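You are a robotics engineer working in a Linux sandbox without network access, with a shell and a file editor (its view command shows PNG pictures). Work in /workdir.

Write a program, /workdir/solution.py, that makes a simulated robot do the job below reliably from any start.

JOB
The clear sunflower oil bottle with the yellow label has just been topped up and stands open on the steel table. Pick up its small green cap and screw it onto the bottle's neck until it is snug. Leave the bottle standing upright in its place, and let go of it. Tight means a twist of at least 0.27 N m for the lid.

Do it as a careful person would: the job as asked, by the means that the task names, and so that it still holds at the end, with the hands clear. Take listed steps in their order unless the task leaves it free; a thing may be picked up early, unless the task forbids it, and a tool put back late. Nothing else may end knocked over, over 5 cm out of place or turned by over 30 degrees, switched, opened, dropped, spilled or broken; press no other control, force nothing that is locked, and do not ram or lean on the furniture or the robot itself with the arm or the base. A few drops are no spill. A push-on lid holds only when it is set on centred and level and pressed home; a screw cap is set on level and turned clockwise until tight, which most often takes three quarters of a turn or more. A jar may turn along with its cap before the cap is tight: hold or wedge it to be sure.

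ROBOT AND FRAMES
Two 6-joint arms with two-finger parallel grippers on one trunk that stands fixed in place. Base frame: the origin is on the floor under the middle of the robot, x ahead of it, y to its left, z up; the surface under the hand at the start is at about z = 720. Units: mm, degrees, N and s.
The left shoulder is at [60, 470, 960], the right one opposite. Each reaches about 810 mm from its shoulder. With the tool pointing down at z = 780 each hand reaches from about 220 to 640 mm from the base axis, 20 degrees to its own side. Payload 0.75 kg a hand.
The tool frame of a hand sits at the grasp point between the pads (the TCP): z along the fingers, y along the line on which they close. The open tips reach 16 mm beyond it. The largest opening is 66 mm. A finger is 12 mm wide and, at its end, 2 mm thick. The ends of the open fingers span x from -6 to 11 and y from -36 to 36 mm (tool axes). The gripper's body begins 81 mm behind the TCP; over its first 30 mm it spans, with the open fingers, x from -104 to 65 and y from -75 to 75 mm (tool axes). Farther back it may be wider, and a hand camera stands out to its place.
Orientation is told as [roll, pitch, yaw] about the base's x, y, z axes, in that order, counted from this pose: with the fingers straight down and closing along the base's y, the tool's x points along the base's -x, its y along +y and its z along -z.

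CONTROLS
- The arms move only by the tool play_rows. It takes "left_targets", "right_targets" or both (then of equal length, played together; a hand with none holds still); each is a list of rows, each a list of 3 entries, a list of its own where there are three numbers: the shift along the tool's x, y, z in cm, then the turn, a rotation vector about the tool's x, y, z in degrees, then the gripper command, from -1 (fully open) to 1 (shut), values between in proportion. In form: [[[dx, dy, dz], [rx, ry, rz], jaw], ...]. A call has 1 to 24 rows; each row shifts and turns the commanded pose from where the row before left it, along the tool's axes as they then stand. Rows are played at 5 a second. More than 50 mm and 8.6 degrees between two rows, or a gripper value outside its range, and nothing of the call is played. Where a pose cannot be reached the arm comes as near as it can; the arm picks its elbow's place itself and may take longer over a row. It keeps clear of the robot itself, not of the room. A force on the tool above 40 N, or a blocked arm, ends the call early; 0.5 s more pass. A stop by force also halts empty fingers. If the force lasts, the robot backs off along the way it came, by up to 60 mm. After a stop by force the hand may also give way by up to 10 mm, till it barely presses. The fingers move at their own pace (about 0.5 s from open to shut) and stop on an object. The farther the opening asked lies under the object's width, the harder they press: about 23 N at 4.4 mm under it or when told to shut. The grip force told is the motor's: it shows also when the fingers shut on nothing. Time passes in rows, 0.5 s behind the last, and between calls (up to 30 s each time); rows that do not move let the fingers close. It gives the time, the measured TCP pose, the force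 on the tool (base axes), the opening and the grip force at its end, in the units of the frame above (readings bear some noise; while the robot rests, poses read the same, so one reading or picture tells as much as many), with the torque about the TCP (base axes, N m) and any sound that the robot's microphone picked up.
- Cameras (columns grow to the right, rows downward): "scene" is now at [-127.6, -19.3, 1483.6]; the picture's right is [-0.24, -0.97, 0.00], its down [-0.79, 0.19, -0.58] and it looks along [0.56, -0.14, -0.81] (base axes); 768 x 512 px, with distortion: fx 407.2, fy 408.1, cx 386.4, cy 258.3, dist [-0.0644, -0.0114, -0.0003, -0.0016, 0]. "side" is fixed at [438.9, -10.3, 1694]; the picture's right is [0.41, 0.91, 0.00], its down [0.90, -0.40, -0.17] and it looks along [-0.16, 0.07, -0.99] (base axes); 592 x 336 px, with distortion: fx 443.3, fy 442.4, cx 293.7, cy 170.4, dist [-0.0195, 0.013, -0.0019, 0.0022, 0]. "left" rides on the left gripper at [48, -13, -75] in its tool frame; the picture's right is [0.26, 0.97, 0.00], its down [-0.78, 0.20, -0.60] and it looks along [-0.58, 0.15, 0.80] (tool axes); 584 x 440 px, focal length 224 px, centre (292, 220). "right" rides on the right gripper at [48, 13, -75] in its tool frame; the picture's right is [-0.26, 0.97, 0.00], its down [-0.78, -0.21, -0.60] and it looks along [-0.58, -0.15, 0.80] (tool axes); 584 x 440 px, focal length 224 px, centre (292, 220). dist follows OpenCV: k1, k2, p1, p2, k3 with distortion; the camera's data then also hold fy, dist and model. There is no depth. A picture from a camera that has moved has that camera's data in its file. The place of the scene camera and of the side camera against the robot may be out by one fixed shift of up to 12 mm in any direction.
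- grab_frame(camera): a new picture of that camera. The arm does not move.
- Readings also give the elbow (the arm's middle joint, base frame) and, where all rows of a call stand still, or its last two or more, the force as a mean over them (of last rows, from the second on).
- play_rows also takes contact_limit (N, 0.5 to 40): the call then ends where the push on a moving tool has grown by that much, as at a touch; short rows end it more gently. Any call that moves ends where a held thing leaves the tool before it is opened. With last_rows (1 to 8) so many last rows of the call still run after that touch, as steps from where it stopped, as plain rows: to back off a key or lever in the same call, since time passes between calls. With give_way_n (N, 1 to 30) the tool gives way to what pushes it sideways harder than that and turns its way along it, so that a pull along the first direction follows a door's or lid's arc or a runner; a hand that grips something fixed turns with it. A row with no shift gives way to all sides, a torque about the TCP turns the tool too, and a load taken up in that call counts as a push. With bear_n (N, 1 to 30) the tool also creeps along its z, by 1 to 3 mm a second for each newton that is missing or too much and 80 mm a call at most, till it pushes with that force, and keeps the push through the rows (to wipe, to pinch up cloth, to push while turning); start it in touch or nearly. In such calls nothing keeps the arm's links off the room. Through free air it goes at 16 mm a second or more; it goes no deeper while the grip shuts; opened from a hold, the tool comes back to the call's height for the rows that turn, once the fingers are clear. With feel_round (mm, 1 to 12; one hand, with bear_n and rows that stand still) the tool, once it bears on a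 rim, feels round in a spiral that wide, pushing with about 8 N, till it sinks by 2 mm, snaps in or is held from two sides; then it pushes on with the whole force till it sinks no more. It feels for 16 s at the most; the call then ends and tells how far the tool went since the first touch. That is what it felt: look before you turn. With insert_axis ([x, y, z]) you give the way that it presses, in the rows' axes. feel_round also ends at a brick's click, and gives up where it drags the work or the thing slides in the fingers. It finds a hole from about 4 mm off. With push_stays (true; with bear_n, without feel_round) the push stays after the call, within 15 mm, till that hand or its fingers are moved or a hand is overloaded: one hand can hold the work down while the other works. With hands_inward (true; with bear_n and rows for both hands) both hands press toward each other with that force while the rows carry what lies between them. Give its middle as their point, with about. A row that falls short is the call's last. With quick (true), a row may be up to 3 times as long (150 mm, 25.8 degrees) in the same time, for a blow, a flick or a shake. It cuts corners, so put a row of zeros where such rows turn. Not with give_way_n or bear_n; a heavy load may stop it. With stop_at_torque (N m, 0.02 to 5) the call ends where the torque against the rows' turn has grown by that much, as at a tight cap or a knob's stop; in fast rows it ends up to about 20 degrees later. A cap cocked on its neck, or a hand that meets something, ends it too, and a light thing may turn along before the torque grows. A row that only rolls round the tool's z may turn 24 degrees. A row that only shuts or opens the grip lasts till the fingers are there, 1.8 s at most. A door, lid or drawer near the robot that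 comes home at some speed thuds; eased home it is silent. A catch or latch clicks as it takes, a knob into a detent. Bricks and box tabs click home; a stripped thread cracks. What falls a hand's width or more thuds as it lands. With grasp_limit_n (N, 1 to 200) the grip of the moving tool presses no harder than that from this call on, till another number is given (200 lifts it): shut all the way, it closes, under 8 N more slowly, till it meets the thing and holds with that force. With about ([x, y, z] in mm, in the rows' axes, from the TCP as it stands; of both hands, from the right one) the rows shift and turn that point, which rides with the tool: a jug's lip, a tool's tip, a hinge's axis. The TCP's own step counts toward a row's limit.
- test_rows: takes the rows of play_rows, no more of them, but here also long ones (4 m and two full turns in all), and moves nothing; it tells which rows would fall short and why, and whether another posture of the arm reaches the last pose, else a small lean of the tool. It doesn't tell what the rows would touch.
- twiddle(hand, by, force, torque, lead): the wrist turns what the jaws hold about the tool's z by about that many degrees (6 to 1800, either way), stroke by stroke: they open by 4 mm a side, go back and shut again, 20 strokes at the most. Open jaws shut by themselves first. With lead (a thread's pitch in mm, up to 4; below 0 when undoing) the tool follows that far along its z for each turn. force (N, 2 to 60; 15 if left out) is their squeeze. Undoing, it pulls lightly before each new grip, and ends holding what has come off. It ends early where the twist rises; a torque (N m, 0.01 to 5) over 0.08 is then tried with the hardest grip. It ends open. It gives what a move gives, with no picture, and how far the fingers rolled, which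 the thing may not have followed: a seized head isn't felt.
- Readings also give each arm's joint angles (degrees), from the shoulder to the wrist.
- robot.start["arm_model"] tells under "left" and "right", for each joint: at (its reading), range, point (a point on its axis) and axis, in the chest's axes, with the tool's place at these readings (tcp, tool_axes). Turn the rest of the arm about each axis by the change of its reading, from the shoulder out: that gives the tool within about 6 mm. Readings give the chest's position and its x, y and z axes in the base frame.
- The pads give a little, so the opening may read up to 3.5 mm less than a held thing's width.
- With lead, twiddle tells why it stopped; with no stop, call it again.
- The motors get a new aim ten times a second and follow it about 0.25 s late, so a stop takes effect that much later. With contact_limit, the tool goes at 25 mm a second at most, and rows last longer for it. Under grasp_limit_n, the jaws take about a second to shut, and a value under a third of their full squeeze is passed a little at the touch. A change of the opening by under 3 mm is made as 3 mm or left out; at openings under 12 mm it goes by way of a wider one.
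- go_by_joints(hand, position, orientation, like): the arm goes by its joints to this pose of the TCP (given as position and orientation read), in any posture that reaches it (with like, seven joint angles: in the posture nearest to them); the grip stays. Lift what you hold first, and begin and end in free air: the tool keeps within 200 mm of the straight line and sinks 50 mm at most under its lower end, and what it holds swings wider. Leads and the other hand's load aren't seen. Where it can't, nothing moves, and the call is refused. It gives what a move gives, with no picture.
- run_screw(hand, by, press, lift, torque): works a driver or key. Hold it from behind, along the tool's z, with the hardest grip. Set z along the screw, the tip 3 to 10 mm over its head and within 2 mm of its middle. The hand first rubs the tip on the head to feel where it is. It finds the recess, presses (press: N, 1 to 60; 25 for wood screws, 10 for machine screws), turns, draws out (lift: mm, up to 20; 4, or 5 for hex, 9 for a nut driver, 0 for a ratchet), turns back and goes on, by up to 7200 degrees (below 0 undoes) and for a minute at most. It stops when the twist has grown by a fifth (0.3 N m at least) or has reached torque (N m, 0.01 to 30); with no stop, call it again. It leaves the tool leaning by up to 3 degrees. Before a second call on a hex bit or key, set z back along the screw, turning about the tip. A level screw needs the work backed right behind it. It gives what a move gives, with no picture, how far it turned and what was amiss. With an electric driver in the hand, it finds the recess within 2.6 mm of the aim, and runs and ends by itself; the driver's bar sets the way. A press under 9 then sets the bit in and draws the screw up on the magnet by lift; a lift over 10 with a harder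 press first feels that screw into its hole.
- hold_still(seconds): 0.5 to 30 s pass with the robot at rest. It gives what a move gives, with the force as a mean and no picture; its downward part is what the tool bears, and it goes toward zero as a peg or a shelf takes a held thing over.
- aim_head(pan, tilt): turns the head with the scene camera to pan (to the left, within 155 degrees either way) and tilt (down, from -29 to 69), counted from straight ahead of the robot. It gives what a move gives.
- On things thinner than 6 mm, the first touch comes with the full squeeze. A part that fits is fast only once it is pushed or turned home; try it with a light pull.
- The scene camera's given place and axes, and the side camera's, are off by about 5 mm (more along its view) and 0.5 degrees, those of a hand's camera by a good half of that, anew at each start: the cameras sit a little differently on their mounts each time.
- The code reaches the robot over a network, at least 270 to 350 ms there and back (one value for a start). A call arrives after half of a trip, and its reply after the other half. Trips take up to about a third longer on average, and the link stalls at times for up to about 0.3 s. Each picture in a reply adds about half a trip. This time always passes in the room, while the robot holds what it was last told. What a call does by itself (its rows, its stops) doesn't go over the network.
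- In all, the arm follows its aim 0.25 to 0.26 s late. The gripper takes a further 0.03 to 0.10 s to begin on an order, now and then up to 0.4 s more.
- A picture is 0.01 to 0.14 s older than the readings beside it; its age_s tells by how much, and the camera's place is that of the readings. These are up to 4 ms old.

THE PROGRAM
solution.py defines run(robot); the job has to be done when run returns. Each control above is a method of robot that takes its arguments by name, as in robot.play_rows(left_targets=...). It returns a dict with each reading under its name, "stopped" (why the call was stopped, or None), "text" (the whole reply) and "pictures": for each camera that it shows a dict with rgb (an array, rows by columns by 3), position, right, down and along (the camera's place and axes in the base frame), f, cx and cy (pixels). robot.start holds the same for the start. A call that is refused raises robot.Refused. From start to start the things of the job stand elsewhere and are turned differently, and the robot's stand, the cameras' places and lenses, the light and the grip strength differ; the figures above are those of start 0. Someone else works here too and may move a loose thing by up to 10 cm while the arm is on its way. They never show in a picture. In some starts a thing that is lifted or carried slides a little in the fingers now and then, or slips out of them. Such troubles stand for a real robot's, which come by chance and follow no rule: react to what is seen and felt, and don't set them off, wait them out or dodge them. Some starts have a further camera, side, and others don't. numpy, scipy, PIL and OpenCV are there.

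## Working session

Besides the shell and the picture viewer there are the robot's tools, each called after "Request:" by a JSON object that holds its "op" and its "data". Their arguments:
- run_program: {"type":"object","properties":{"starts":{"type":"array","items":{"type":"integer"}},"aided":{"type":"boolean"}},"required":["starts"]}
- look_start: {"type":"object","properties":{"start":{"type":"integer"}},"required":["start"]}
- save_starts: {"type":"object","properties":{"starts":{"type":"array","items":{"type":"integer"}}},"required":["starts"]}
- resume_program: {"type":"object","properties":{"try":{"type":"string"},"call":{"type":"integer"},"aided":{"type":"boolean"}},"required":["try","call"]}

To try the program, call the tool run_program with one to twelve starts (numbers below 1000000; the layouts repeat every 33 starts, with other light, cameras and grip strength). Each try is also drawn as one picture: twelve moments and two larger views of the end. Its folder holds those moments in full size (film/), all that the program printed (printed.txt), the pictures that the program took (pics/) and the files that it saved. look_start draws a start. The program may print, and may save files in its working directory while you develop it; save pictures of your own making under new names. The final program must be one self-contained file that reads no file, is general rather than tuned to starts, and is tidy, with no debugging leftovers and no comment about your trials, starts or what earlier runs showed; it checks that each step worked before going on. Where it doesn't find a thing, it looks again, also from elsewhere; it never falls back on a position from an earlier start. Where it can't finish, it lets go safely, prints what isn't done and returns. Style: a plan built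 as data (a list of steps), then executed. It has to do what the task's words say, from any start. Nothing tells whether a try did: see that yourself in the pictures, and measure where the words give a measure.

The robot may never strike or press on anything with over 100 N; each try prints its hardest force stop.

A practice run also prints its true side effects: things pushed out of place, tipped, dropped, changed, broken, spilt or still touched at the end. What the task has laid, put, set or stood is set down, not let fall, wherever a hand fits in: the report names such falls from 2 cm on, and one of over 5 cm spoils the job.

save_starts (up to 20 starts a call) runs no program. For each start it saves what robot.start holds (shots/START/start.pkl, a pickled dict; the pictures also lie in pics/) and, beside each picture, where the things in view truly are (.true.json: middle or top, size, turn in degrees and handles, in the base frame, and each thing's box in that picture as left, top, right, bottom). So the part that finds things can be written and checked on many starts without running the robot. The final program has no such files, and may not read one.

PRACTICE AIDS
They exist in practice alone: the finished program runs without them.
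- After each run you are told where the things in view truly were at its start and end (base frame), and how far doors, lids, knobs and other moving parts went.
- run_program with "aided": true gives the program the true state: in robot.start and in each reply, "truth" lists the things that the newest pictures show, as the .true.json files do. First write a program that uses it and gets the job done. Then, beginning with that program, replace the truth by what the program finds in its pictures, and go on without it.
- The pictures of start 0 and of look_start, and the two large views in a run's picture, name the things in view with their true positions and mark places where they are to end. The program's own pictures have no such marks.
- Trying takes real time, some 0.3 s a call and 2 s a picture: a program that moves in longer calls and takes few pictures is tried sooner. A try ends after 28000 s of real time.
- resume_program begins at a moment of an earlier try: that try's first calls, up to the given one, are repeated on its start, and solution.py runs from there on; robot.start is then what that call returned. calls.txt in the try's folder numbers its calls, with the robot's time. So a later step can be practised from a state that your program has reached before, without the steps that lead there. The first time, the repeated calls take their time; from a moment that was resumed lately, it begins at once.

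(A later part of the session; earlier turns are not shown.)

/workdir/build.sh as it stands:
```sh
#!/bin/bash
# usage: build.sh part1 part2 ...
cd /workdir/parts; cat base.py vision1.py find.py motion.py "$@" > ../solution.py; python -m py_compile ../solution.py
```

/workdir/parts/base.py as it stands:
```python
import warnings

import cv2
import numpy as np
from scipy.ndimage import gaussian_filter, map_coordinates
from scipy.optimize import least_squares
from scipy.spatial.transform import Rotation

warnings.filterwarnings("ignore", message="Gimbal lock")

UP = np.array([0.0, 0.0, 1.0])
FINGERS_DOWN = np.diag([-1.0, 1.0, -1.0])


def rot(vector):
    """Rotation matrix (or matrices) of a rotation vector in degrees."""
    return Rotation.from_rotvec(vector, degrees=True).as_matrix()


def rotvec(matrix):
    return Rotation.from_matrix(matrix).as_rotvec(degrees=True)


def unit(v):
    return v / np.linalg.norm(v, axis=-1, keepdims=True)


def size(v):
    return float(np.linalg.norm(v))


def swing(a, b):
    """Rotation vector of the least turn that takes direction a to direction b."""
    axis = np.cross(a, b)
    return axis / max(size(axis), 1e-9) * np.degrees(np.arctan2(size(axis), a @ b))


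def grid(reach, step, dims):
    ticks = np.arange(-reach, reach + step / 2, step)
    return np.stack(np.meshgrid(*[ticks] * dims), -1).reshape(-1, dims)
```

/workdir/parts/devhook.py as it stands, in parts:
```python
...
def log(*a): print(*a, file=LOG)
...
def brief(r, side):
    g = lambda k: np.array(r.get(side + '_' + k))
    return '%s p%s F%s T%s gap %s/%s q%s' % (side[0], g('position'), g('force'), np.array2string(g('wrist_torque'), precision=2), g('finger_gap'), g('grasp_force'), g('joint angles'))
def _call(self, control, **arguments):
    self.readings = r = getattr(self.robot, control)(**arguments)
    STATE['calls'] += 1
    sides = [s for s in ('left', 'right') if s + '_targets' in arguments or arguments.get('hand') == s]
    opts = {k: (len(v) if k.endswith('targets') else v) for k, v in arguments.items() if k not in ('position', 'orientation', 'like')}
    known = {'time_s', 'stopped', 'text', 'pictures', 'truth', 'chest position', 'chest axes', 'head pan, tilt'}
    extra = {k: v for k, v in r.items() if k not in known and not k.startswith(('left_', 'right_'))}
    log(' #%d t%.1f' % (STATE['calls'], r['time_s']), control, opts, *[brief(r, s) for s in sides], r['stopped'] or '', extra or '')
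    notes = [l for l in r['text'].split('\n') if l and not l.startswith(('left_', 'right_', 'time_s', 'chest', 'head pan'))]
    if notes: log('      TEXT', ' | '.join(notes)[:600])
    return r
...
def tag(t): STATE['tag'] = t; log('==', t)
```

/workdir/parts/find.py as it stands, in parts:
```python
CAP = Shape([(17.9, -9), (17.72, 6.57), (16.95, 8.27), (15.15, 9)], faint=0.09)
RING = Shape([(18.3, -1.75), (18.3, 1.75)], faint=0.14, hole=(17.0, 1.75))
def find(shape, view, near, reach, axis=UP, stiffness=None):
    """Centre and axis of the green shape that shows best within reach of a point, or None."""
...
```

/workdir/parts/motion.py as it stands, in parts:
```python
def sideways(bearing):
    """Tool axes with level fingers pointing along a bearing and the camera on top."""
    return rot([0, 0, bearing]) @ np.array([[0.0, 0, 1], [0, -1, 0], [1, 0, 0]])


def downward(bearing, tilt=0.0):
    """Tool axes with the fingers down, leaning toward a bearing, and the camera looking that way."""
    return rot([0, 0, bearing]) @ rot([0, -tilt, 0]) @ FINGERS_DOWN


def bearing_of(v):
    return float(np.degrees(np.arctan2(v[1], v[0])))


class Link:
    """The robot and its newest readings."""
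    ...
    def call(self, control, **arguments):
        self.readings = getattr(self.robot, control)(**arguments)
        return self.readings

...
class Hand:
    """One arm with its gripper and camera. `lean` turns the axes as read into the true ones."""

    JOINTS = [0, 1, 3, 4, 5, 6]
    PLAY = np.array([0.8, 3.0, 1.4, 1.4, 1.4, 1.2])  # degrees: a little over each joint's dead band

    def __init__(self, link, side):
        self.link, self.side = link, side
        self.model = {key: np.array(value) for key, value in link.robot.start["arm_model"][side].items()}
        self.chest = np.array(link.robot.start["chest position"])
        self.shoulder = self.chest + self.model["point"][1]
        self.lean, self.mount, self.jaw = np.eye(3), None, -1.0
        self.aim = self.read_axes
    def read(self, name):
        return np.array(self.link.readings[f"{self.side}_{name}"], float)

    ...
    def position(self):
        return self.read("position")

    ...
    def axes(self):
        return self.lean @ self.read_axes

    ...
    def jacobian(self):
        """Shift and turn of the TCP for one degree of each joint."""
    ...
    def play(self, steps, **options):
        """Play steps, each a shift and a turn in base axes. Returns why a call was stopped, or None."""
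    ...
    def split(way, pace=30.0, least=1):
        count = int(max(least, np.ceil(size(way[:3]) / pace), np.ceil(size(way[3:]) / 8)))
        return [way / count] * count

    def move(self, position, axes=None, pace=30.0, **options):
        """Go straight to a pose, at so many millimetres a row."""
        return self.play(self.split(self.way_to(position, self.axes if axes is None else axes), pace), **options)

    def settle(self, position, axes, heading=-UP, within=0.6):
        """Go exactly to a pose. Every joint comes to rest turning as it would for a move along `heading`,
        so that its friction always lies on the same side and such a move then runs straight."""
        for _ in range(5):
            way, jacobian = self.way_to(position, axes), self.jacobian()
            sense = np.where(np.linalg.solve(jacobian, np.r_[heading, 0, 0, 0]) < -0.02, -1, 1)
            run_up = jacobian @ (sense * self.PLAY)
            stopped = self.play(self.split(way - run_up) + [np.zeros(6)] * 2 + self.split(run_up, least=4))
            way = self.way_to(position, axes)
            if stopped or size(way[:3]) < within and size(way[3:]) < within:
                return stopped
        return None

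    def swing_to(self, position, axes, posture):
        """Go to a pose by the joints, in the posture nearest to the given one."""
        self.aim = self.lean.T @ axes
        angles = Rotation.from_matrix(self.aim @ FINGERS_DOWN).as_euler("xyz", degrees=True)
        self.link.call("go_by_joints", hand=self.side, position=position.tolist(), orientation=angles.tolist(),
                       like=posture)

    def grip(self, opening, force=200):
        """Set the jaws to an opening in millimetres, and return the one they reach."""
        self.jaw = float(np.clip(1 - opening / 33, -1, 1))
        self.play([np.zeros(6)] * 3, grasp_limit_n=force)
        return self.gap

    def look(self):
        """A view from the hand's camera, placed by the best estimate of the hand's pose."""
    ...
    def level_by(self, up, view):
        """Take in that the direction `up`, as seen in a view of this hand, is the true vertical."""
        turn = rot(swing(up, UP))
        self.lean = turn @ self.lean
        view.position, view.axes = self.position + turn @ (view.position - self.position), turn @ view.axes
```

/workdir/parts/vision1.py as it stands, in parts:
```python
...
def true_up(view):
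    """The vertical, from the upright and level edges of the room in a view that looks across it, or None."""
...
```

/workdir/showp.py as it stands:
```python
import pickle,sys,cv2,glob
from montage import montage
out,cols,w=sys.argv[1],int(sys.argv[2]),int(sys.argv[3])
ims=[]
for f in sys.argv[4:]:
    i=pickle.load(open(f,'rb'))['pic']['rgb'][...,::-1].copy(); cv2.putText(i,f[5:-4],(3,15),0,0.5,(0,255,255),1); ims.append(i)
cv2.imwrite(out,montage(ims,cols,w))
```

```bash
cd /workdir; cut -c1-230 runs/007_start5/log.txt | head -150; head -5 runs/007_start5/calls.txt | cut -c1-200
```

```text
 #1 t2.1 play_rows {'left_targets': 7} l p[ 330.4  324.  1103.8] F[12.8 -8.4  4.9] T[0.03 0.   0.03] gap 66.0/0.0 q[28.  -8.9  0.  91.6  0.5 98.1  3. ]  {"left joints allow a turn about the tool's z of": [170.0, -170.0]}
      TEXT left joints allow a turn about the tool's z of: [170.0, -170.0]
 #2 t3.9 play_rows {'right_targets': 5} r p[ 333.8 -327.1 1105.5] F[13.1  7.4  5.3] T[ 0.08 -0.4  -0.01] gap 66.0/0.0 q[27.5 -8.6  0.  91.   0.2 98.4 27.3]  {"right joints allow a turn about the tool's z of": [140.0, -200.0]}
      TEXT right joints allow a turn about the tool's z of: [140.0, -200.0]
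 #3 t8.0 go_by_joints {'hand': 'right'} r p[ 265.1 -179.7 1084.1] F[ 6.2 12.6 -1.6] T[-0.17  0.15  0.39] gap 66.0/0.0 q[ 80.7 -20.6   0.  146.2  65.5 -58.7 131.2]  
== neck
 #4 t9.6 play_rows {'right_targets': 4} r p[ 263.2 -184.2  992.7] F[0.  1.8 8. ] T[-0.21  0.37  0.02] gap 66.0/0.0 q[ 80.9  -0.6   0.  154.4  54.  -74.3 160.4]  {"right joints allow a turn about the tool's z of": [10.0, -330.0]}
      TEXT right joints allow a turn about the tool's z of: [10.0, -330.0]
 #5 s01_right_neck.pkl [('lid', [410.0, 80.0, 729.0], -90.0, 0), ('sun', [342.0, -138.0, 856.0], 104.0, 0)]
mount [ 1.6 -0.1 -1. ] lean [ 2.8 -1.9  0. ] ring (array([ 345.5, -125.4,  964.2]), array([0., 0., 1.])) [-34.9  -8.5  98.7]
 #6 t13.2 play_rows {'right_targets': 9} r p[ 303.6 -150.7  950.7] F[1.5 1.1 8.2] T[-0.2   0.37  0.04] gap 66.0/0.0 q[ 72.7  12.6   0.  146.   46.4 -71.9 162.9]  {"right joints allow a turn about the tool's z of": [10.0, -330.0]}
      TEXT right joints allow a turn about the tool's z of: [10.0, -330.0]
 #7 t15.4 play_rows {'right_targets': 7} r p[ 303.2 -150.   953.6] F[2.4 1.7 7.8] T[-0.21  0.4  -0.01] gap 66.0/0.1 q[ 72.6  11.7   0.  146.2  46.  -71.2 162.7]  {"right joints allow a turn about the tool's z of": [10.0, -330.0]}
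      TEXT right joints allow a turn about the tool's z of: [10.0, -330.0]
 #8 t17.6 play_rows {'right_targets': 7} r p[ 302.5 -150.2  954.9] F[2.  1.5 7. ] T[-0.06  0.12  0.04] gap 66.0/0.0 q[ 72.6  11.3   0.  146.2  46.1 -70.9 162.3]  {"right joints allow a turn about the tool's z of": [10.0, -330.0]}
      TEXT right joints allow a turn about the tool's z of: [10.0, -330.0]
 #9 t19.8 play_rows {'right_targets': 7} r p[ 302.8 -149.8  955.2] F[1.6 2.1 8.2] T[-0.19  0.29  0.03] gap 66.0/0.0 q[ 72.7  11.    0.  146.1  46.5 -70.4 162. ]  {"right joints allow a turn about the tool's z of": [10.0, -330.0]}
      TEXT right joints allow a turn about the tool's z of: [10.0, -330.0]
 #10 t22.0 play_rows {'right_targets': 7} r p[ 303.3 -149.6  953. ] F[2.1 2.7 7.9] T[-0.23  0.43  0.03] gap 66.0/0.0 q[ 72.5  11.9   0.  146.1  45.8 -71.2 162.7]  {"right joints allow a turn about the tool's z of": [10.0, -330.0]}
      TEXT right joints allow a turn about the tool's z of: [10.0, -330.0]
settled [-0.4 -0.   1.2  0.   0.1 -0.1]
 #11 s02_right_neck.pkl [('lid', [410.0, 80.0, 729.0], -90.0, 0), ('sun', [342.0, -138.0, 856.0], 104.0, 0)]
mount [ 1.6 -0.1 -1. ] lean [ 2.8 -2.2  0. ] ring (array([ 349.7, -126.5,  962.3]), array([0., 0., 1.])) [ 8.9  3.  51.8]
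 #12 t25.3 play_rows {'right_targets': 8} r p[ 346.4 -128.9  953. ] F[1.9 2.1 8.1] T[-0.21  0.4   0.  ] gap 66.0/0.1 q[ 64.9  15.1   0.  138.9  39.  -65.7 162.5]  {"right joints allow a turn about the tool's z of": [10.0, -330.0]}
      TEXT right joints allow a turn about the tool's z of: [10.0, -330.0]
 #13 t27.5 play_rows {'right_targets': 7} r p[ 346.  -127.4  953. ] F[0.9 0.7 5. ] T[ 0.08 -0.04 -0.06] gap 66.0/0.1 q[ 65.3  15.5   0.  138.5  39.7 -66.3 162.4]  {"right joints allow a turn about the tool's z of": [10.0, -330.0]}
      TEXT right joints allow a turn about the tool's z of: [10.0, -330.0]
 #14 t29.7 play_rows {'right_targets': 7} r p[ 345.7 -129.4  950.6] F[1.8 1.6 8. ] T[-0.2   0.4   0.01] gap 66.0/0.1 q[ 65.1  15.4   0.  139.   39.4 -66.1 162.5]  {"right joints allow a turn about the tool's z of": [10.0, -330.0]}
      TEXT right joints allow a turn about the tool's z of: [10.0, -330.0]
 #15 t31.9 play_rows {'right_targets': 7} r p[ 346.9 -128.7  952.6] F[2.6 1.8 6.7] T[-0.1   0.25 -0.03] gap 66.0/0.0 q[ 65.   15.3   0.  138.6  39.6 -65.8 162.4]  {"right joints allow a turn about the tool's z of": [10.0, -330.0]}
      TEXT right joints allow a turn about the tool's z of: [10.0, -330.0]
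 #16 t34.1 play_rows {'right_targets': 7} r p[ 345.1 -127.8  952.8] F[2.8 1.5 7. ] T[-0.1   0.21  0.13] gap 66.0/0.0 q[ 65.2  15.3   0.  138.8  39.2 -66.1 162.5]  {"right joints allow a turn about the tool's z of": [10.0, -330.0]}
      TEXT right joints allow a turn about the tool's z of: [10.0, -330.0]
settled [ 1.1 -0.7 -0.5 -0.   0.1 -0.2]
 #17 s03_right_neck.pkl [('lid', [410.0, 80.0, 729.0], -90.0, 0), ('sun', [342.0, -138.0, 856.0], 104.0, 0)]
mount [ 1.6 -0.1 -1. ] lean [ 3.2 -2.3  0. ] ring (array([ 349.8, -128.1,  961.8]), array([0., 0., 1.])) [9.  2.6 4. ]
 #18 t37.2 play_rows {'right_targets': 7} r p[ 346.2 -130.6  951.9] F[0.8 3.5 5.9] T[ 0.1  -0.01 -0.18] gap 66.0/0.0 q[ 64.8  15.    0.  139.2  39.1 -65.8 162.4]  {"right joints allow a turn about the tool's z of": [10.0, -330.0]}
      TEXT right joints allow a turn about the tool's z of: [10.0, -330.0]
settled [ 0.1  0.5 -0.1  0.   0.  -0.1]
== probe8
 #19 t39.6 play_rows {'right_targets': 8} r p[ 346.3 -130.1  968.6] F[2.7 1.8 6.4] T[-0.12  0.31  0.09] gap 66.0/0.1 q[ 65.   11.5   0.  138.8  40.7 -62.8 159.6]  {"right joints allow a turn about the tool's z of": [10.0, -330.0]}
      TEXT right joints allow a turn about the tool's z of: [10.0, -330.0]
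 #20 t41.8 play_rows {'right_targets': 7} r p[ 347.5 -129.1  968.8] F[2.5 2.1 7.6] T[-0.11  0.27 -0.01] gap 66.0/0.1 q[ 64.8  11.7   0.  138.5  40.4 -62.7 159.3]  {"right joints allow a turn about the tool's z of": [10.0, -330.0]}
      TEXT right joints allow a turn about the tool's z of: [10.0, -330.0]
 #21 t44.1 play_rows {'right_targets': 7} r p[ 346.3 -131.   970.6] F[1.7 2.4 7.1] T[-0.11  0.27 -0.02] gap 66.0/0.1 q[ 64.8  11.2   0.  139.1  40.1 -62.9 159.5]  {"right joints allow a turn about the tool's z of": [10.0, -330.0]}
      TEXT right joints allow a turn about the tool's z of: [10.0, -330.0]
 #22 t46.3 play_rows {'right_targets': 7} r p[ 345.9 -130.9  969.5] F[2.2 2.  8.3] T[-0.2   0.41  0.05] gap 66.0/0.1 q[ 65.   11.2   0.  139.   40.6 -62.7 159.5]  {"right joints allow a turn about the tool's z of": [10.0, -330.0]}
      TEXT right joints allow a turn about the tool's z of: [10.0, -330.0]
 #23 t48.5 play_rows {'right_targets': 7} r p[ 345.6 -130.8  970. ] F[1.7 2.3 7.3] T[-0.18  0.41  0.02] gap 66.0/0.0 q[ 65.   11.2   0.  139.1  40.5 -62.9 159.7]  {"right joints allow a turn about the tool's z of": [10.0, -330.0]}
      TEXT right joints allow a turn about the tool's z of: [10.0, -330.0]
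 #24 t53.0 play_rows {'right_targets': 3, 'grasp_limit_n': 5} r p[ 344.7 -130.3  968. ] F[-1.4  2.1  3.6] T[ 0.06  0.12 -0.14] gap 29.8/6.7 q[ 65.1  11.6   0.  139.2  40.2 -63.2 159.7]  {"right joints allow a turn about the tool's
      TEXT right joints allow a turn about the tool's z of: [10.0, -330.0]
 #25 t54.6 play_rows {'right_targets': 4} r p[ 344.7 -130.3  968. ] F[-0.5  0.8  4.4] T[-0.02  0.28 -0.05] gap 29.8/7.1 q[ 65.   11.6   0.  139.2  40.1 -63.2 159.8]  {"right joints allow a turn about the tool's z of": [10.0, -330.
      TEXT right joints allow a turn about the tool's z of: [10.0, -330.0]
 #26 s04_right_probe8.pkl [('lid', [410.0, 80.0, 729.0], -90.0, 0), ('sun', [342.0, -137.0, 857.0], 104.0, 0)]
PROBE 8 29.8 [-8.  -1.8  8.2]
 #27 t56.8 play_rows {'right_targets': 3, 'grasp_limit_n': 200} r p[ 344.7 -130.5  967.8] F[0.6 0.1 4. ] T[-0.03  0.08  0.07] gap 65.8/0.1 q[ 65.   11.6   0.  139.2  40.  -63.3 159.7]  {"right joints allow a turn about the tool's 
      TEXT right joints allow a turn about the tool's z of: [10.0, -330.0]
== probe0
 #28 t59.0 play_rows {'right_targets': 7} r p[ 347.5 -129.1  965.1] F[2.5 2.5 7.5] T[-0.2   0.38  0.04] gap 65.8/0.0 q[ 65.   12.5   0.  138.5  40.7 -63.5 160.3]  {"right joints allow a turn about the tool's z of": [10.0, -330.0]}
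      TEXT right joints allow a turn about the tool's z of: [10.0, -330.0]
 #29 t61.2 play_rows {'right_targets': 7} r p[ 347.1 -128.9  961. ] F[2.6 2.6 8. ] T[-0.17  0.43  0.04] gap 65.8/0.0 q[ 64.9  13.4   0.  138.7  39.8 -64.2 160.8]  {"right joints allow a turn about the tool's z of": [10.0, -330.0]}
      TEXT right joints allow a turn about the tool's z of: [10.0, -330.0]
 #30 t63.5 play_rows {'right_targets': 7} r p[ 346.6 -131.8  963.1] F[1.5 2.1 6.4] T[-0.01  0.15 -0.06] gap 65.8/0.1 q[ 64.7  12.8   0.  139.2  39.7 -64.5 160.9]  {"right joints allow a turn about the tool's z of": [10.0, -330.0]}
      TEXT right joints allow a turn about the tool's z of: [10.0, -330.0]
 #31 t65.8 play_rows {'right_targets': 7} r p[ 347.1 -130.4  959.9] F[1.3 2.5 5. ] T[ 0.    0.01 -0.14] gap 65.8/0.2 q[ 64.6  13.4   0.  139.1  39.3 -64.4 161.1]  {"right joints allow a turn about the tool's z of": [10.0, -330.0]}
      TEXT right joints allow a turn about the tool's z of: [10.0, -330.0]
 #32 t68.0 play_rows {'right_targets': 7} r p[ 345.3 -130.   963.9] F[2.1 1.5 8.1] T[-0.18  0.43 -0.02] gap 65.8/0.0 q[ 65.2  12.5   0.  138.9  40.5 -63.8 160.2]  {"right joints allow a turn about the tool's z of": [10.0, -330.0]}
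      TEXT right joints allow a turn about the tool's z of: [10.0, -330.0]
 #33 t71.8 play_rows {'right_targets': 3, 'grasp_limit_n': 5} r p[ 344.2 -129.8  961.5] F[1.3 0.2 4. ] T[-0.12  0.36  0.22] gap 30.8/4.7 q[ 65.2  12.7   0.  139.1  40.1 -63.7 160.5]  {"right joints allow a turn about the tool's z 
      TEXT right joints allow a turn about the tool's z of: [10.0, -330.0]
 #34 t73.4 play_rows {'right_targets': 4} r p[ 344.2 -129.9  961.5] F[0.8 1.  4.3] T[-0.11  0.36  0.14] gap 30.8/5.1 q[ 65.2  12.7   0.  139.2  40.1 -63.7 160.5]  {"right joints allow a turn about the tool's z of": [10.0, -330.0]}
      TEXT right joints allow a turn about the tool's z of: [10.0, -330.0]
 #35 s05_right_probe0.pkl [('lid', [410.0, 80.0, 729.0], -90.0, 0), ('sun', [342.0, -137.0, 857.0], 104.0, 0)]
PROBE 0 30.8 [-1.1 -2.   8.2]
 #36 t75.6 play_rows {'right_targets': 3, 'grasp_limit_n': 200} r p[ 344.3 -130.2  961.3] F[ 0.3 -1.7  5.4] T[-0.06  0.11  0.08] gap 65.7/0.1 q[ 65.2  12.7   0.  139.2  40.2 -63.8 160.3]  {"right joints allow a turn about the tool
      TEXT right joints allow a turn about the tool's z of: [10.0, -330.0]
== probe-6
 #37 t77.8 play_rows {'right_targets': 7} r p[ 347.7 -129.7  956.5] F[2.3 1.9 7.4] T[-0.2   0.39 -0.03] gap 65.7/0.0 q[ 64.9  14.3   0.  138.7  39.8 -65.  161.8]  {"right joints allow a turn about the tool's z of": [10.0, -330.0]}
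      TEXT right joints allow a turn about the tool's z of: [10.0, -330.0]
 #38 t80.0 play_rows {'right_targets': 7} r p[ 345.4 -127.7  956.6] F[1.1 2.6 7. ] T[-0.16  0.36  0.  ] gap 65.7/0.1 q[ 65.1  14.3   0.  138.8  39.5 -65.  161.6]  {"right joints allow a turn about the tool's z of": [10.0, -330.0]}
      TEXT right joints allow a turn about the tool's z of: [10.0, -330.0]
 #39 t82.2 play_rows {'right_targets': 7} r p[ 346.1 -131.7  956.5] F[2.7 2.7 8.8] T[-0.21  0.42  0.04] gap 65.7/0.1 q[ 65.   14.1   0.  139.2  39.7 -65.4 161.6]  {"right joints allow a turn about the tool's z of": [10.0, -330.0]}
      TEXT right joints allow a turn about the tool's z of: [10.0, -330.0]
 #40 t84.4 play_rows {'right_targets': 7} r p[ 345.7 -130.6  955.9] F[2.9 0.9 6.5] T[-0.19  0.29  0.2 ] gap 65.7/0.0 q[ 65.   14.2   0.  139.2  39.5 -65.1 161.6]  {"right joints allow a turn about the tool's z of": [10.0, -330.0]}
      TEXT right joints allow a turn about the tool's z of: [10.0, -330.0]
 #41 t86.6 play_rows {'right_targets': 7} r p[ 347.7 -130.9  954.8] F[1.6 2.4 8.1] T[-0.19  0.43  0.02] gap 65.7/0.0 q[ 64.7  14.6   0.  139.   39.3 -65.4 162. ]  {"right joints allow a turn about the tool's z of": [10.0, -330.0]}
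      TEXT right joints allow a turn about the tool's z of: [10.0, -330.0]
 #42 t90.5 play_rows {'right_targets': 3, 'grasp_limit_n': 5} r p[ 346.8 -130.7  952.3] F[1.9 0.6 4.4] T[-0.12  0.33  0.2 ] gap 31.9/6.4 q[ 64.8  14.8   0.  139.1  39.2 -65.4 162. ]  {"right joints allow a turn about the tool's z 
      TEXT right joints allow a turn about the tool's z of: [10.0, -330.0]
 #43 t92.1 play_rows {'right_targets': 4} r p[ 346.8 -130.8  952.3] F[1.1 0.8 5.1] T[-0.13  0.39  0.16] gap 31.9/6.6 q[ 64.8  14.8   0.  139.1  39.2 -65.4 162. ]  {"right joints allow a turn about the tool's z of": [10.0, -330.0]}
      TEXT right joints allow a turn about the tool's z of: [10.0, -330.0]
 #44 s06_right_probe-6.pkl [('lid', [410.0, 80.0, 729.0], -90.0, 0), ('sun', [342.0, -138.0, 857.0], 104.0, 0)]
PROBE -6 31.9 None
 #45 t94.3 play_rows {'right_targets': 3, 'grasp_limit_n': 200} r p[ 346.8 -131.   952.1] F[0.9 1.1 4. ] T[-0.07  0.14  0.09] gap 65.8/0.1 q[ 64.8  14.9   0.  139.1  39.2 -65.5 161.9]  {"right joints allow a turn about the tool's 
      TEXT right joints allow a turn about the tool's z of: [10.0, -330.0]
== probe-10
 #46 t96.5 play_rows {'right_targets': 7} r p[ 347.9 -128.9  955.2] F[2.5 2.6 7.1] T[-0.11  0.27 -0.04] gap 65.8/0.1 q[ 64.7  14.7   0.  138.6  39.4 -65.1 162. ]  {"right joints allow a turn about the tool's z of": [10.0, -330.0]}
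      TEXT right joints allow a turn about the tool's z of: [10.0, -330.0]
 #47 t98.7 play_rows {'right_targets': 7} r p[ 347.  -130.4  952.3] F[2.2 1.9 7.9] T[-0.15  0.37  0.01] gap 65.8/0.1 q[ 64.8  15.1   0.  139.   39.1 -65.9 162.2]  {"right joints allow a turn about the tool's z of": [10.0, -330.0]}
      TEXT right joints allow a turn about the tool's z of: [10.0, -330.0]
 #48 t100.9 play_rows {'right_targets': 7} r p[ 344.9 -129.7  951.1] F[1.8 2.4 8.1] T[-0.22  0.41  0.01] gap 65.8/0.0 q[ 65.3  15.3   0.  139.   39.7 -66.1 162.1]  {"right joints allow a turn about the tool's z of": [10.0, -330.0]
      TEXT right joints allow a turn about the tool's z of: [10.0, -330.0]
 #49 t103.1 play_rows {'right_targets': 7} r p[ 346.3 -131.8  951.5] F[3.  1.9 7.7] T[-0.21  0.4   0.02] gap 65.8/0.0 q[ 64.7  15.1   0.  139.4  39.  -66.  162.8]  {"right joints allow a turn about the tool's z of": [10.0, -330.0]
      TEXT right joints allow a turn about the tool's z of: [10.0, -330.0]
 #50 t105.3 play_rows {'right_targets': 7} r p[ 345.9 -128.8  950.9] F[2.  3.1 9.3] T[-0.22  0.42  0.  ] gap 65.8/0.1 q[ 65.1  15.4   0.  138.7  39.6 -65.8 162. ]  {"right joints allow a turn about the tool's z of": [10.0, -330.0]
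      TEXT right joints allow a turn about the tool's z of: [10.0, -330.0]
 #51 t109.5 play_rows {'right_targets': 3, 'grasp_limit_n': 5} r p[ 345.3 -129.3  950.3] F[-0.3  0.6  4. ] T[ 0.11 -0.16 -0.22] gap 33.4/6.6 q[ 65.2  15.6   0.  139.   39.4 -66.3 162.2]  {"right joints allow a turn about the tool'
      TEXT right joints allow a turn about the tool's z of: [10.0, -330.0]
 #52 t111.1 play_rows {'right_targets': 4} r p[ 345.3 -129.2  950.3] F[-0.2 -1.   4.9] T[ 0.04 -0.06 -0.1 ] gap 33.4/6.4 q[ 65.2  15.6   0.  139.   39.3 -66.3 162.2]  {"right joints allow a turn about the tool's z of": [10.0, -330
      TEXT right joints allow a turn about the tool's z of: [10.0, -330.0]
 #53 s07_right_probe-10.pkl [('lid', [410.0, 80.0, 729.0], -90.0, 0), ('sun', [342.0, -137.0, 857.0], 104.0, 1)]
PROBE -10 33.4 [12.  -1.   4.8]
 #54 t113.2 play_rows {'right_targets': 3, 'grasp_limit_n': 200} r p[ 344.8 -128.9  949.7] F[1.2 2.5 3. ] T[ 0.18 -0.27 -0.21] gap 66.0/0.1 q[ 65.2  15.6   0.  139.1  39.1 -66.1 162.2]  {"right joints allow a turn about the tool's
      TEXT right joints allow a turn about the tool's z of: [10.0, -330.0]
== probe-14
 #55 t115.5 play_rows {'right_targets': 7} r p[ 348.1 -129.3  948.8] F[2.  2.1 7.3] T[-0.1   0.22 -0.05] gap 66.0/0.0 q[ 64.9  16.1   0.  138.6  39.3 -66.4 163. ]  {"right joints allow a turn about the tool's z of": [10.0, -330.0]
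      TEXT right joints allow a turn about the tool's z of: [10.0, -330.0]
 #56 t117.7 play_rows {'right_targets': 7} r p[ 344.7 -129.8  949.1] F[2.3 1.2 7.6] T[-0.18  0.38  0.02] gap 66.0/0.1 q[ 65.2  15.6   0.  139.2  39.3 -66.2 162.4]  {"right joints allow a turn about the tool's z of": [10.0, -330.0]
      TEXT right joints allow a turn about the tool's z of: [10.0, -330.0]
 #57 t119.9 play_rows {'right_targets': 7} r p[ 346.8 -131.6  947. ] F[2.  3.2 7.5] T[-0.2   0.35  0.  ] gap 66.0/0.0 q[ 64.8  16.1   0.  139.2  39.  -66.7 163.3]  {"right joints allow a turn about the tool's z of": [10.0, -330.0]
      TEXT right joints allow a turn about the tool's z of: [10.0, -330.0]
 #58 t122.1 play_rows {'right_targets': 7} r p[ 347.3 -129.3  947.5] F[1.9 1.2 5.4] T[ 0.09 -0.11 -0.14] gap 66.0/0.1 q[ 64.8  16.4   0.  138.8  38.6 -66.9 163. ]  {"right joints allow a turn about the tool's z of": [10.0, -330.0]
      TEXT right joints allow a turn about the tool's z of: [10.0, -330.0]
 #59 t124.3 play_rows {'right_targets': 7} r p[ 346.3 -129.3  948.4] F[3.3 2.7 6.8] T[-0.19  0.37  0.02] gap 66.0/0.0 q[ 65.1  15.8   0.  138.8  39.6 -66.1 162.6]  {"right joints allow a turn about the tool's z of": [10.0, -330.0]
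      TEXT right joints allow a turn about the tool's z of: [10.0, -330.0]
 #60 t127.7 play_rows {'right_targets': 3, 'grasp_limit_n': 5} r p[ 345.3 -130.   946.6] F[0.9 0.8 6.8] T[-0.12  0.16 -0.09] gap 36.8/6.6 q[ 65.2  16.    0.  139.   39.6 -66.4 162.5]  {"right joints allow a turn about the tool's z
      TEXT right joints allow a turn about the tool's z of: [10.0, -330.0]
 #61 t129.3 play_rows {'right_targets': 4} r p[ 345.  -129.6  946.6] F[-1.3  1.6  5.7] T[ 0.    0.1  -0.16] gap 36.8/6.6 q[ 65.2  16.    0.  139.1  39.4 -66.4 162.5]  {"right joints allow a turn about the tool's z of": [10.0, -330
      TEXT right joints allow a turn about the tool's z of: [10.0, -330.0]
 #62 s08_right_probe-14.pkl [('lid', [410.0, 80.0, 729.0], -90.0, 0), ('sun', [341.0, -137.0, 857.0], 104.0, 0)]
PROBE -14 36.8 [15.1 -1.2  5.5]
 #63 t131.5 play_rows {'right_targets': 3, 'grasp_limit_n': 200} r p[ 345.2 -130.2  945.1] F[-0.3 -1.8  2.1] T[ 0.18 -0.3  -0.04] gap 65.8/0.1 q[ 65.2  16.1   0.  139.1  39.6 -66.1 162.3]  {"right joints allow a turn about the too
      TEXT right joints allow a turn about the tool's z of: [10.0, -330.0]
== probe-18
 #64 t133.7 play_rows {'right_targets': 7} r p[ 347.7 -130.8  945.8] F[1.3 2.4 5.9] T[-0.06  0.16 -0.08] gap 65.8/0.1 q[ 64.6  16.6   0.  139.1  38.4 -67.2 163.9]  {"right joints allow a turn about the tool's z of": [10.0, -340.0]
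      TEXT right joints allow a turn about the tool's z of: [10.0, -340.0]
 #65 t135.9 play_rows {'right_targets': 7} r p[ 346.4 -129.5  945.2] F[1.6 1.1 7.5] T[-0.12  0.28 -0.02] gap 65.8/0.0 q[ 65.   16.7   0.  138.9  38.9 -67.1 163.3]  {"right joints allow a turn about the tool's z of": [10.0, -330.0]
      TEXT right joints allow a turn about the tool's z of: [10.0, -330.0]
 #66 t138.2 play_rows {'right_targets': 7} r p[ 346.3 -131.7  944.2] F[1.9 3.3 6.6] T[-0.02  0.12 -0.09] gap 65.8/0.1 q[ 64.8  16.6   0.  139.3  38.7 -67.2 163.6]  {"right joints allow a turn about the tool's z of": [10.0, -330.0]
      TEXT right joints allow a turn about the tool's z of: [10.0, -330.0]
 #67 t140.4 play_rows {'right_targets': 7} r p[ 346.4 -129.7  943.1] F[2.1 2.9 8.4] T[-0.22  0.36 -0.02] gap 65.8/0.1 q[ 65.1  17.1   0.  138.9  39.  -67.3 163.5]  {"right joints allow a turn about the tool's z of": [10.0, -330.0]
      TEXT right joints allow a turn about the tool's z of: [10.0, -330.0]
 #68 t142.6 play_rows {'right_targets': 7} r p[ 345.5 -128.3  943.8] F[2.6 0.  6.1] T[-0.03  0.11  0.1 ] gap 65.8/0.0 q[ 65.1  17.1   0.  138.9  38.6 -67.3 163.4]  {"right joints allow a turn about the tool's z of": [10.0, -330.0]
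      TEXT right joints allow a turn about the tool's z of: [10.0, -330.0]
 #69 t145.8 play_rows {'right_targets': 3, 'grasp_limit_n': 5} r p[ 344.7 -128.4  942.9] F[ 1.  -0.2  7.1] T[-0.15  0.39  0.16] gap 40.4/7.2 q[ 65.2  17.1   0.  139.   38.6 -67.3 163.3]  {"right joints allow a turn about the tool'
      TEXT right joints allow a turn about the tool's z of: [10.0, -330.0]
 #70 t147.4 play_rows {'right_targets': 4} r p[ 344.8 -128.5  942.9] F[0.5 0.8 7.4] T[-0.16  0.38  0.13] gap 40.2/6.4 q[ 65.2  17.1   0.  139.   38.6 -67.3 163.3]  {"right joints allow a turn about the tool's z of": [10.0, -330.0]
      TEXT right joints allow a turn about the tool's z of: [10.0, -330.0]
 #71 s09_right_probe-18.pkl [('lid', [410.0, 80.0, 729.0], -90.0, 0), ('sun', [341.0, -136.0, 857.0], 104.0, 1)]
1 2.1 s play_rows
2 3.9 s play_rows
3 8.0 s go_by_joints
4 9.6 s play_rows
5 9.9 s grab_frame
```

```bash
cd /workdir; python showp.py viz/a.png 3 584 runs/007_start5/s0[3-8]*.pkl; python - <<'E'
import re
s=open('parts/devhook.py').read()
s=s.replace("""extra = {k: v for k, v in r.items() if k not in known and not k.startswith(('left_', 'right_'))}""","""extra = ''""")
s=s.replace("('left_', 'right_', 'time_s', 'chest', 'head pan')","('left_', 'right_', 'time_s', 'chest', 'head pan', 'left joints allow', 'right joints allow')")
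s=s.replace("control, opts,","control.replace('play_rows','pr'), ' '.join('%s=%s'%(k.replace('_targets','').replace('grasp_limit_n','gl'),v) for k,v in opts.items()),")
s=s.replace("q%s' % (side[0]","q%s' % (side[0]")
open('parts/devhook.py','w').write(s)
E
cat > parts/exp4.py <<'E'


def run(robot):
    link = Link(robot); L, R = Hand(link, 'left'), Hand(link, 'right')
    R.move(np.array([330, -330, 1110.]), downward(0), 40)
    L.move(np.array([330, 60, 1040.]), downward(-55), 40)
    L.move(np.array([330, 60, 1040.]), downward(-55), 40)
    J = L.jacobian(); sense = np.where(np.linalg.solve(J, np.r_[-UP, 0, 0, 0]) < -0.02, -1, 1)
    print('sense', sense)
    Z = np.zeros(6)
    def trial(name, scale, fr, hold=2):
        w = J @ (sense * L.PLAY * scale); out = []
        fr = np.array(fr, float); fr /= fr.sum()
        for i in range(6):
            L.play([-w / 2] * 2 + [Z] * hold + [w * f for f in fr])
            out.append(np.r_[L.position, L.read('joint angles')[L.JOINTS]])
        out = np.array(out)
        print(name, 'mean', out.mean(0), 'sd', np.array2string(out.std(0), precision=2))
    trial('lin4', 1, [1] * 4)
    trial('dec8', 1, [8, 7, 6, 4, 3, 2, 1, .5])
    trial('geo10', 1, 0.65 ** np.arange(10))
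    trial('lin16', 1, [1] * 16)
    trial('dec16', 1, np.arange(16, 0, -1))
    trial('dec12big', 1.5, np.arange(12, 0, -1) ** 1.5)
    # small steps in the engaged direction
    w = J @ (sense * 0.1)
    for i in range(8):
        L.play([w]); print('step', L.position, L.read('joint angles')[L.JOINTS])
    for i in range(3):
        link.call('hold_still', seconds=2); print('rest', L.position)
E
./build.sh devhook.py exp4.py
```

```text
(no output)
```

View /workdir/viz/a.png

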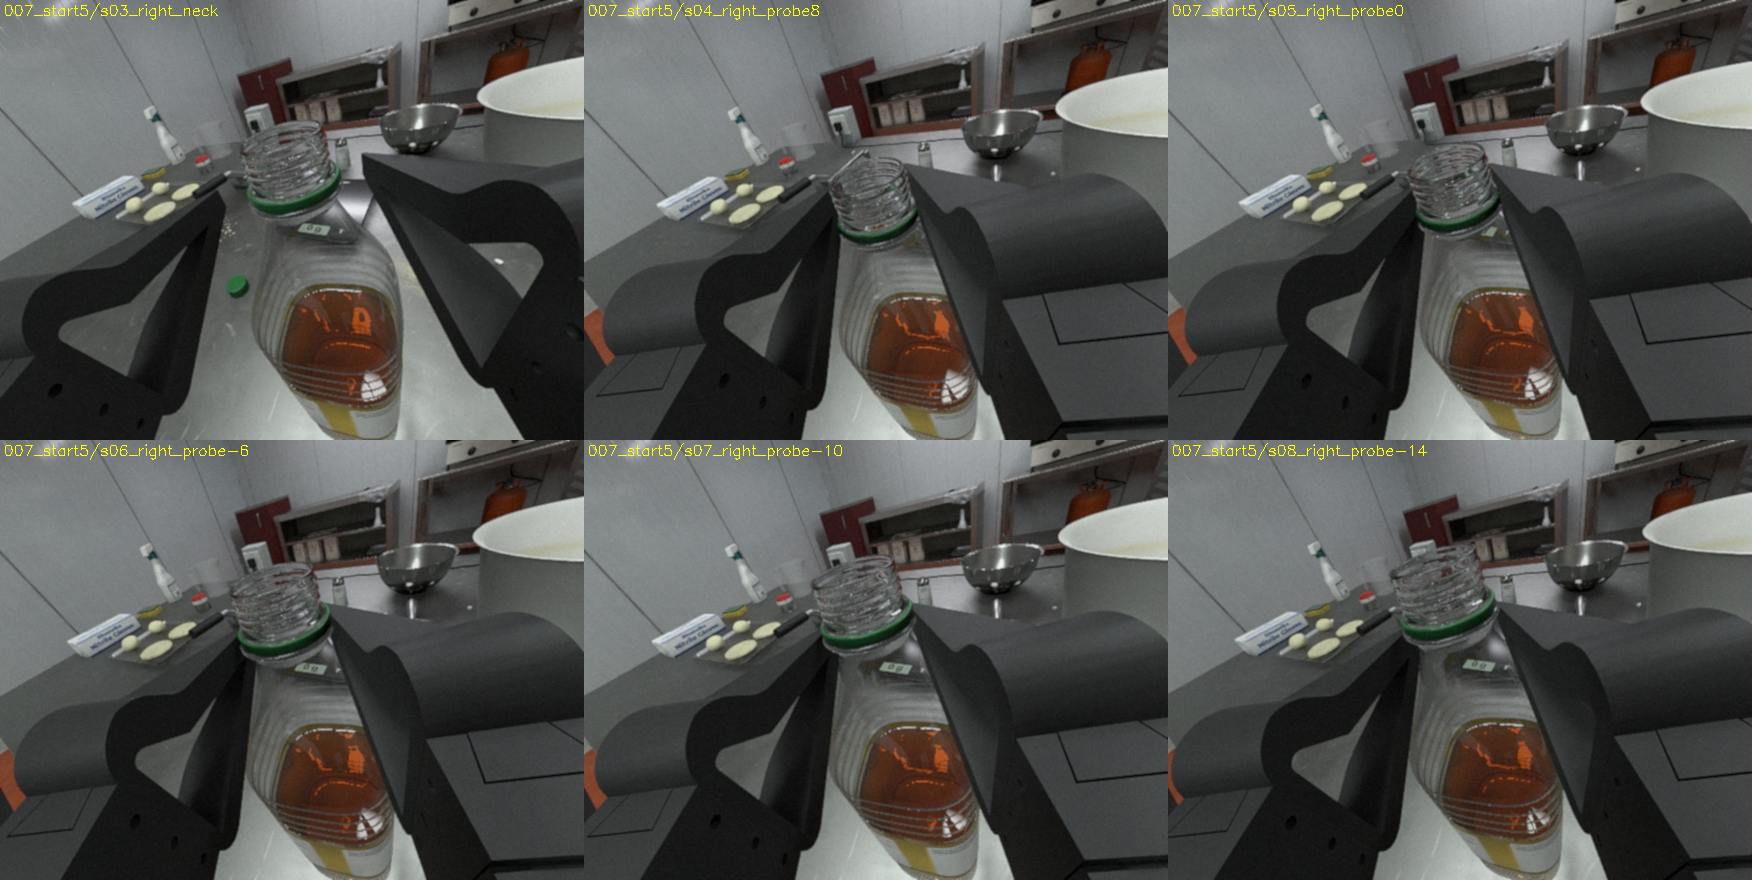

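Request:
{"op": "run_program", "data": {"starts": [5], "aided": true}}

```text
start 5: the program ran to its end; ended at 159 s after 50 calls; force stops 0; side effects: none; picture: runs/008_start5/film.png
truly, at the start (base frame, mm): lid middle [410.0, 80.0, 729.0], turned -90.0 degrees; sunflower oil bottle middle [342.0, -138.0, 856.0], turned 104.0 degrees
truly, at the end (base frame, mm): lid middle [410.0, 80.0, 729.0], turned -90.0 degrees; sunflower oil bottle middle [342.0, -138.0, 856.0], turned 104.0 degrees; kitchen scale tare button middle [564.0, -55.0, 739.0], slid to -0.0 (shut 0.0, open 2.0); kitchen scale middle [650.0, 0.0, 729.0], turned -90.0 degrees
truly, parts that move: kitchen scale tare button slides from 0 (shut) to 2 (open) mm: -0 at the start, -0 to -0 on the way, -0 at the end
sense [ 1 -1  1  1 -1  1]
lin4 mean [ 334.    57.1 1017.9   56.5   31.    53.1   -0.3   98.4    1.3] sd [0.66 0.48 1.35 0.1  0.18 0.25 0.11 0.19 0.13]
dec8 mean [ 334.1   57.4 1018.5   56.5   30.7   53.4   -0.3   98.     1.2] sd [0.48 0.37 0.49 0.06 0.2  0.31 0.09 0.2  0.09]
geo10 mean [ 334.    57.6 1018.    56.5   30.8   53.4   -0.3   98.1    1.2] sd [0.62 0.34 0.6  0.07 0.21 0.27 0.12 0.23 0.13]
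lin16 mean [ 334.9   58.7 1020.4   56.5   31.1   52.5   -0.5   99.1    1. ] sd [0.4  0.53 1.61 0.07 0.22 0.51 0.13 0.55 0.19]
dec16 mean [ 334.9   59.1 1021.6   56.5   31.2   52.1   -0.6   99.6    0.9] sd [0.55 0.2  0.5  0.09 0.13 0.17 0.09 0.12 0.09]
dec12big mean [ 335.    58.6 1021.3   56.5   31.3   51.9   -0.6   99.6    0.8] sd [0.5  0.34 0.79 0.09 0.13 0.23 0.09 0.18 0.07]
step [ 334.5   58.2 1021.1] [56.5 31.4 51.8 -0.4 99.6  0.8]
step [ 333.8   57.5 1021.7] [56.6 31.3 51.8 -0.4 99.6  0.9]
step [ 332.    56.2 1022. ] [56.8 31.3 51.8 -0.4 99.6  1.2]
step [ 331.9   56.1 1022.4] [56.8 31.2 51.8 -0.4 99.6  1.2]
step [ 330.8   55.6 1022.9] [56.9 31.2 51.8  0.  99.6  1.2]
step [ 329.8   54.8 1024. ] [57.  30.9 52.   0.  99.3  1.3]
step [ 328.7   54.  1023.8] [57.1 30.9 52.1  0.  99.2  1.5]
step [ 327.    53.3 1023.4] [57.2 30.7 52.5  0.4 99.   1.6]
rest [ 326.3   53.7 1024.7]
rest [ 326.2   53.5 1025.5]
rest [ 326.    53.5 1026. ]
```

```bash
cd /workdir; python - <<'E'
s=open('parts/motion.py').read()
s=s.replace("""self.play(self.split(way - run_up) + [np.zeros(6)] * 2 + self.split(run_up, least=4))""","""self.play(self.split(way - run_up) + [np.zeros(6)] + [run_up * share for share in self.EASE])""")
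s=s.replace("""    PLAY = np""","""    EASE = [0.25, 0.22, 0.19, 0.13, 0.10, 0.06, 0.03, 0.02]
    PLAY = np""")
s=s.replace("within=0.6","within=1.0").replace("for _ in range(5):\n            way, jacobian","for _ in range(4):\n            way, jacobian")
open('parts/motion.py','w').write(s)
E
cat > parts/exp5.py <<'E'


def take_neck(R, ring, A, below, stand):
    for d in stand:
        v = R.look(); up = true_up(v)
        if up is not None: R.level_by(up, v)
        f = find(RING, v, ring, 45)
        log('lean', rotvec(R.lean), 'ring', f and f[0], f and (f[0] - R.position) @ R.axes)
        if f: ring = f[0]
        R.settle(ring - A[:, 2] * (d + 6) - UP * below, A, within=1.5)
    R.grip(0)
    return ring


def run(robot):
    link = Link(robot); L, R = Hand(link, 'left'), Hand(link, 'right')
    T = {t['name']: t for t in robot.start['truth']}
    b = np.array(T['sunflower oil bottle']['centre']); c = np.array(T['lid']['centre'])
    L.move(np.array([330, 330, 1110.]), downward(-25), 40); R.move(np.array([330, -330, 1110.]), downward(0), 40)
    ring = np.array([b[0], b[1], 972.])
    A = sideways(bearing_of(ring - R.shoulder) - 20)
    R.swing_to(ring - A[:, 2] * 90 + UP * 120, A, [70, 20, 0, 120, 35, -60, 160])
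    tag('neck')
    R.move(ring - A[:, 2] * 90 + UP * 10, A)
    ring = take_neck(R, ring, A, 3, (45, 0))
    tag('cap')
    D = downward(bearing_of(c - L.shoulder))
    L.move(c + UP * 110, D)
    for h in (50, 12, 12):
        v = L.look(); f = find(CAP, v, c, 40, stiffness=0.05)
        L.level_by(f[1], v); f = find(CAP, v, c, 40)
        c = f[0]; log('lean', rotvec(L.lean), 'cap', c, (c - L.position) @ L.axes)
        L.settle(c + UP * (h + 10), D)
    L.move(c + UP * 10, D, pace=2)
    v = L.look(); f = find(CAP, v, c, 20); log('before', (f[0] - L.position) @ L.axes)
    L.grip(0, 12)
    L.move(L.position + UP * 80, D, pace=15)
    tag('held')
    v = L.look(); f = find(CAP, v, L.position + L.axes[:, 2] * 10, 20, stiffness=0.05); log('held', f and ((f[0] - L.position) @ L.axes, f[1] @ L.axes))
    L.move(np.array([330, 250, 1080.]), downward(-45))
    tag('carry')
    W = np.array([310., 45., 0]); z0 = R.position[2]; AW = sideways(bearing_of(W - R.shoulder) - 20)
    for i in range(3):
        R.move(R.position * [1, 1, 0] + UP * (z0 + 22), A, pace=6)
    R.look()
    p0 = R.position; n = int(np.ceil(size((W - p0)[:2]) / 40))
    for i in range(1, n + 1):
        p = p0 + (W - p0) * i / n; p[2] = z0 + 22
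        R.move(p, sideways(bearing_of(p - R.shoulder) - 20), pace=10)
    R.look()
    R.play([np.r_[0, 0, -3, 0, 0, 0]] * 6)
    R.play([np.r_[0, 0, -3, 0, 0, 0]] * 20, contact_limit=8)
    R.look()
    R.grip(66)
    tag('regrip')
    ring = take_neck(R, R.position + AW[:, 2] * 6 + UP * 3, AW, 10.5, (0, 0))
    R.look()
    tag('hover')
    for yaw in (-55, 0, 60, -110):
        L.move(ring + UP * 80, downward(yaw)); L.settle(ring + UP * 80, downward(yaw))
        v = L.look(); up = true_up(v); log('UP', yaw, None if up is None else swing(up, UP))
        R.look()
    pickle.dump(dict(L=(L.lean, L.mount, L.jaw, L.aim), R=(R.lean, R.mount, R.jaw, R.aim), ring=ring), open('state.pkl', 'wb'))
E
./build.sh devhook.py exp5.py
```

```text
(no output)
```

Request:
{"op": "run_program", "data": {"starts": [5], "aided": true}}

```text
start 5: the program ran to its end; ended at 175 s after 82 calls; force stops 0; side effects: oil was pushed out of place; oil is still touched; picture: runs/009_start5/film.png
truly, at the start (base frame, mm): lid middle [410.0, 80.0, 729.0], turned -90.0 degrees; sunflower oil bottle middle [342.0, -138.0, 856.0], turned 104.0 degrees
truly, at the end (base frame, mm): lid middle [308.0, 55.0, 1032.0], turned -157.0 degrees; sunflower oil bottle middle [311.0, 53.0, 857.0], turned 119.0 degrees; kitchen scale tare button middle [564.0, -55.0, 739.0], slid to -0.0 (shut 0.0, open 2.0); kitchen scale middle [650.0, 0.0, 729.0], turned -90.0 degrees
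truly, parts that move: kitchen scale tare button slides from 0 (shut) to 2 (open) mm: -0 at the start, -0 to -0 on the way, -0 at the end; right table drawer slides from 0 (shut) to 380 (open) mm: 0 at the start, 0 to 0 on the way, 0 at the end; middle table drawer slides from 0 (shut) to 380 (open) mm: 0 at the start, 0 to 0 on the way, 0 at the end; press plate turns from 0 (shut) to 112 (open) degrees: -0 at the start, -0 to -0 on the way, -0 at the end
```

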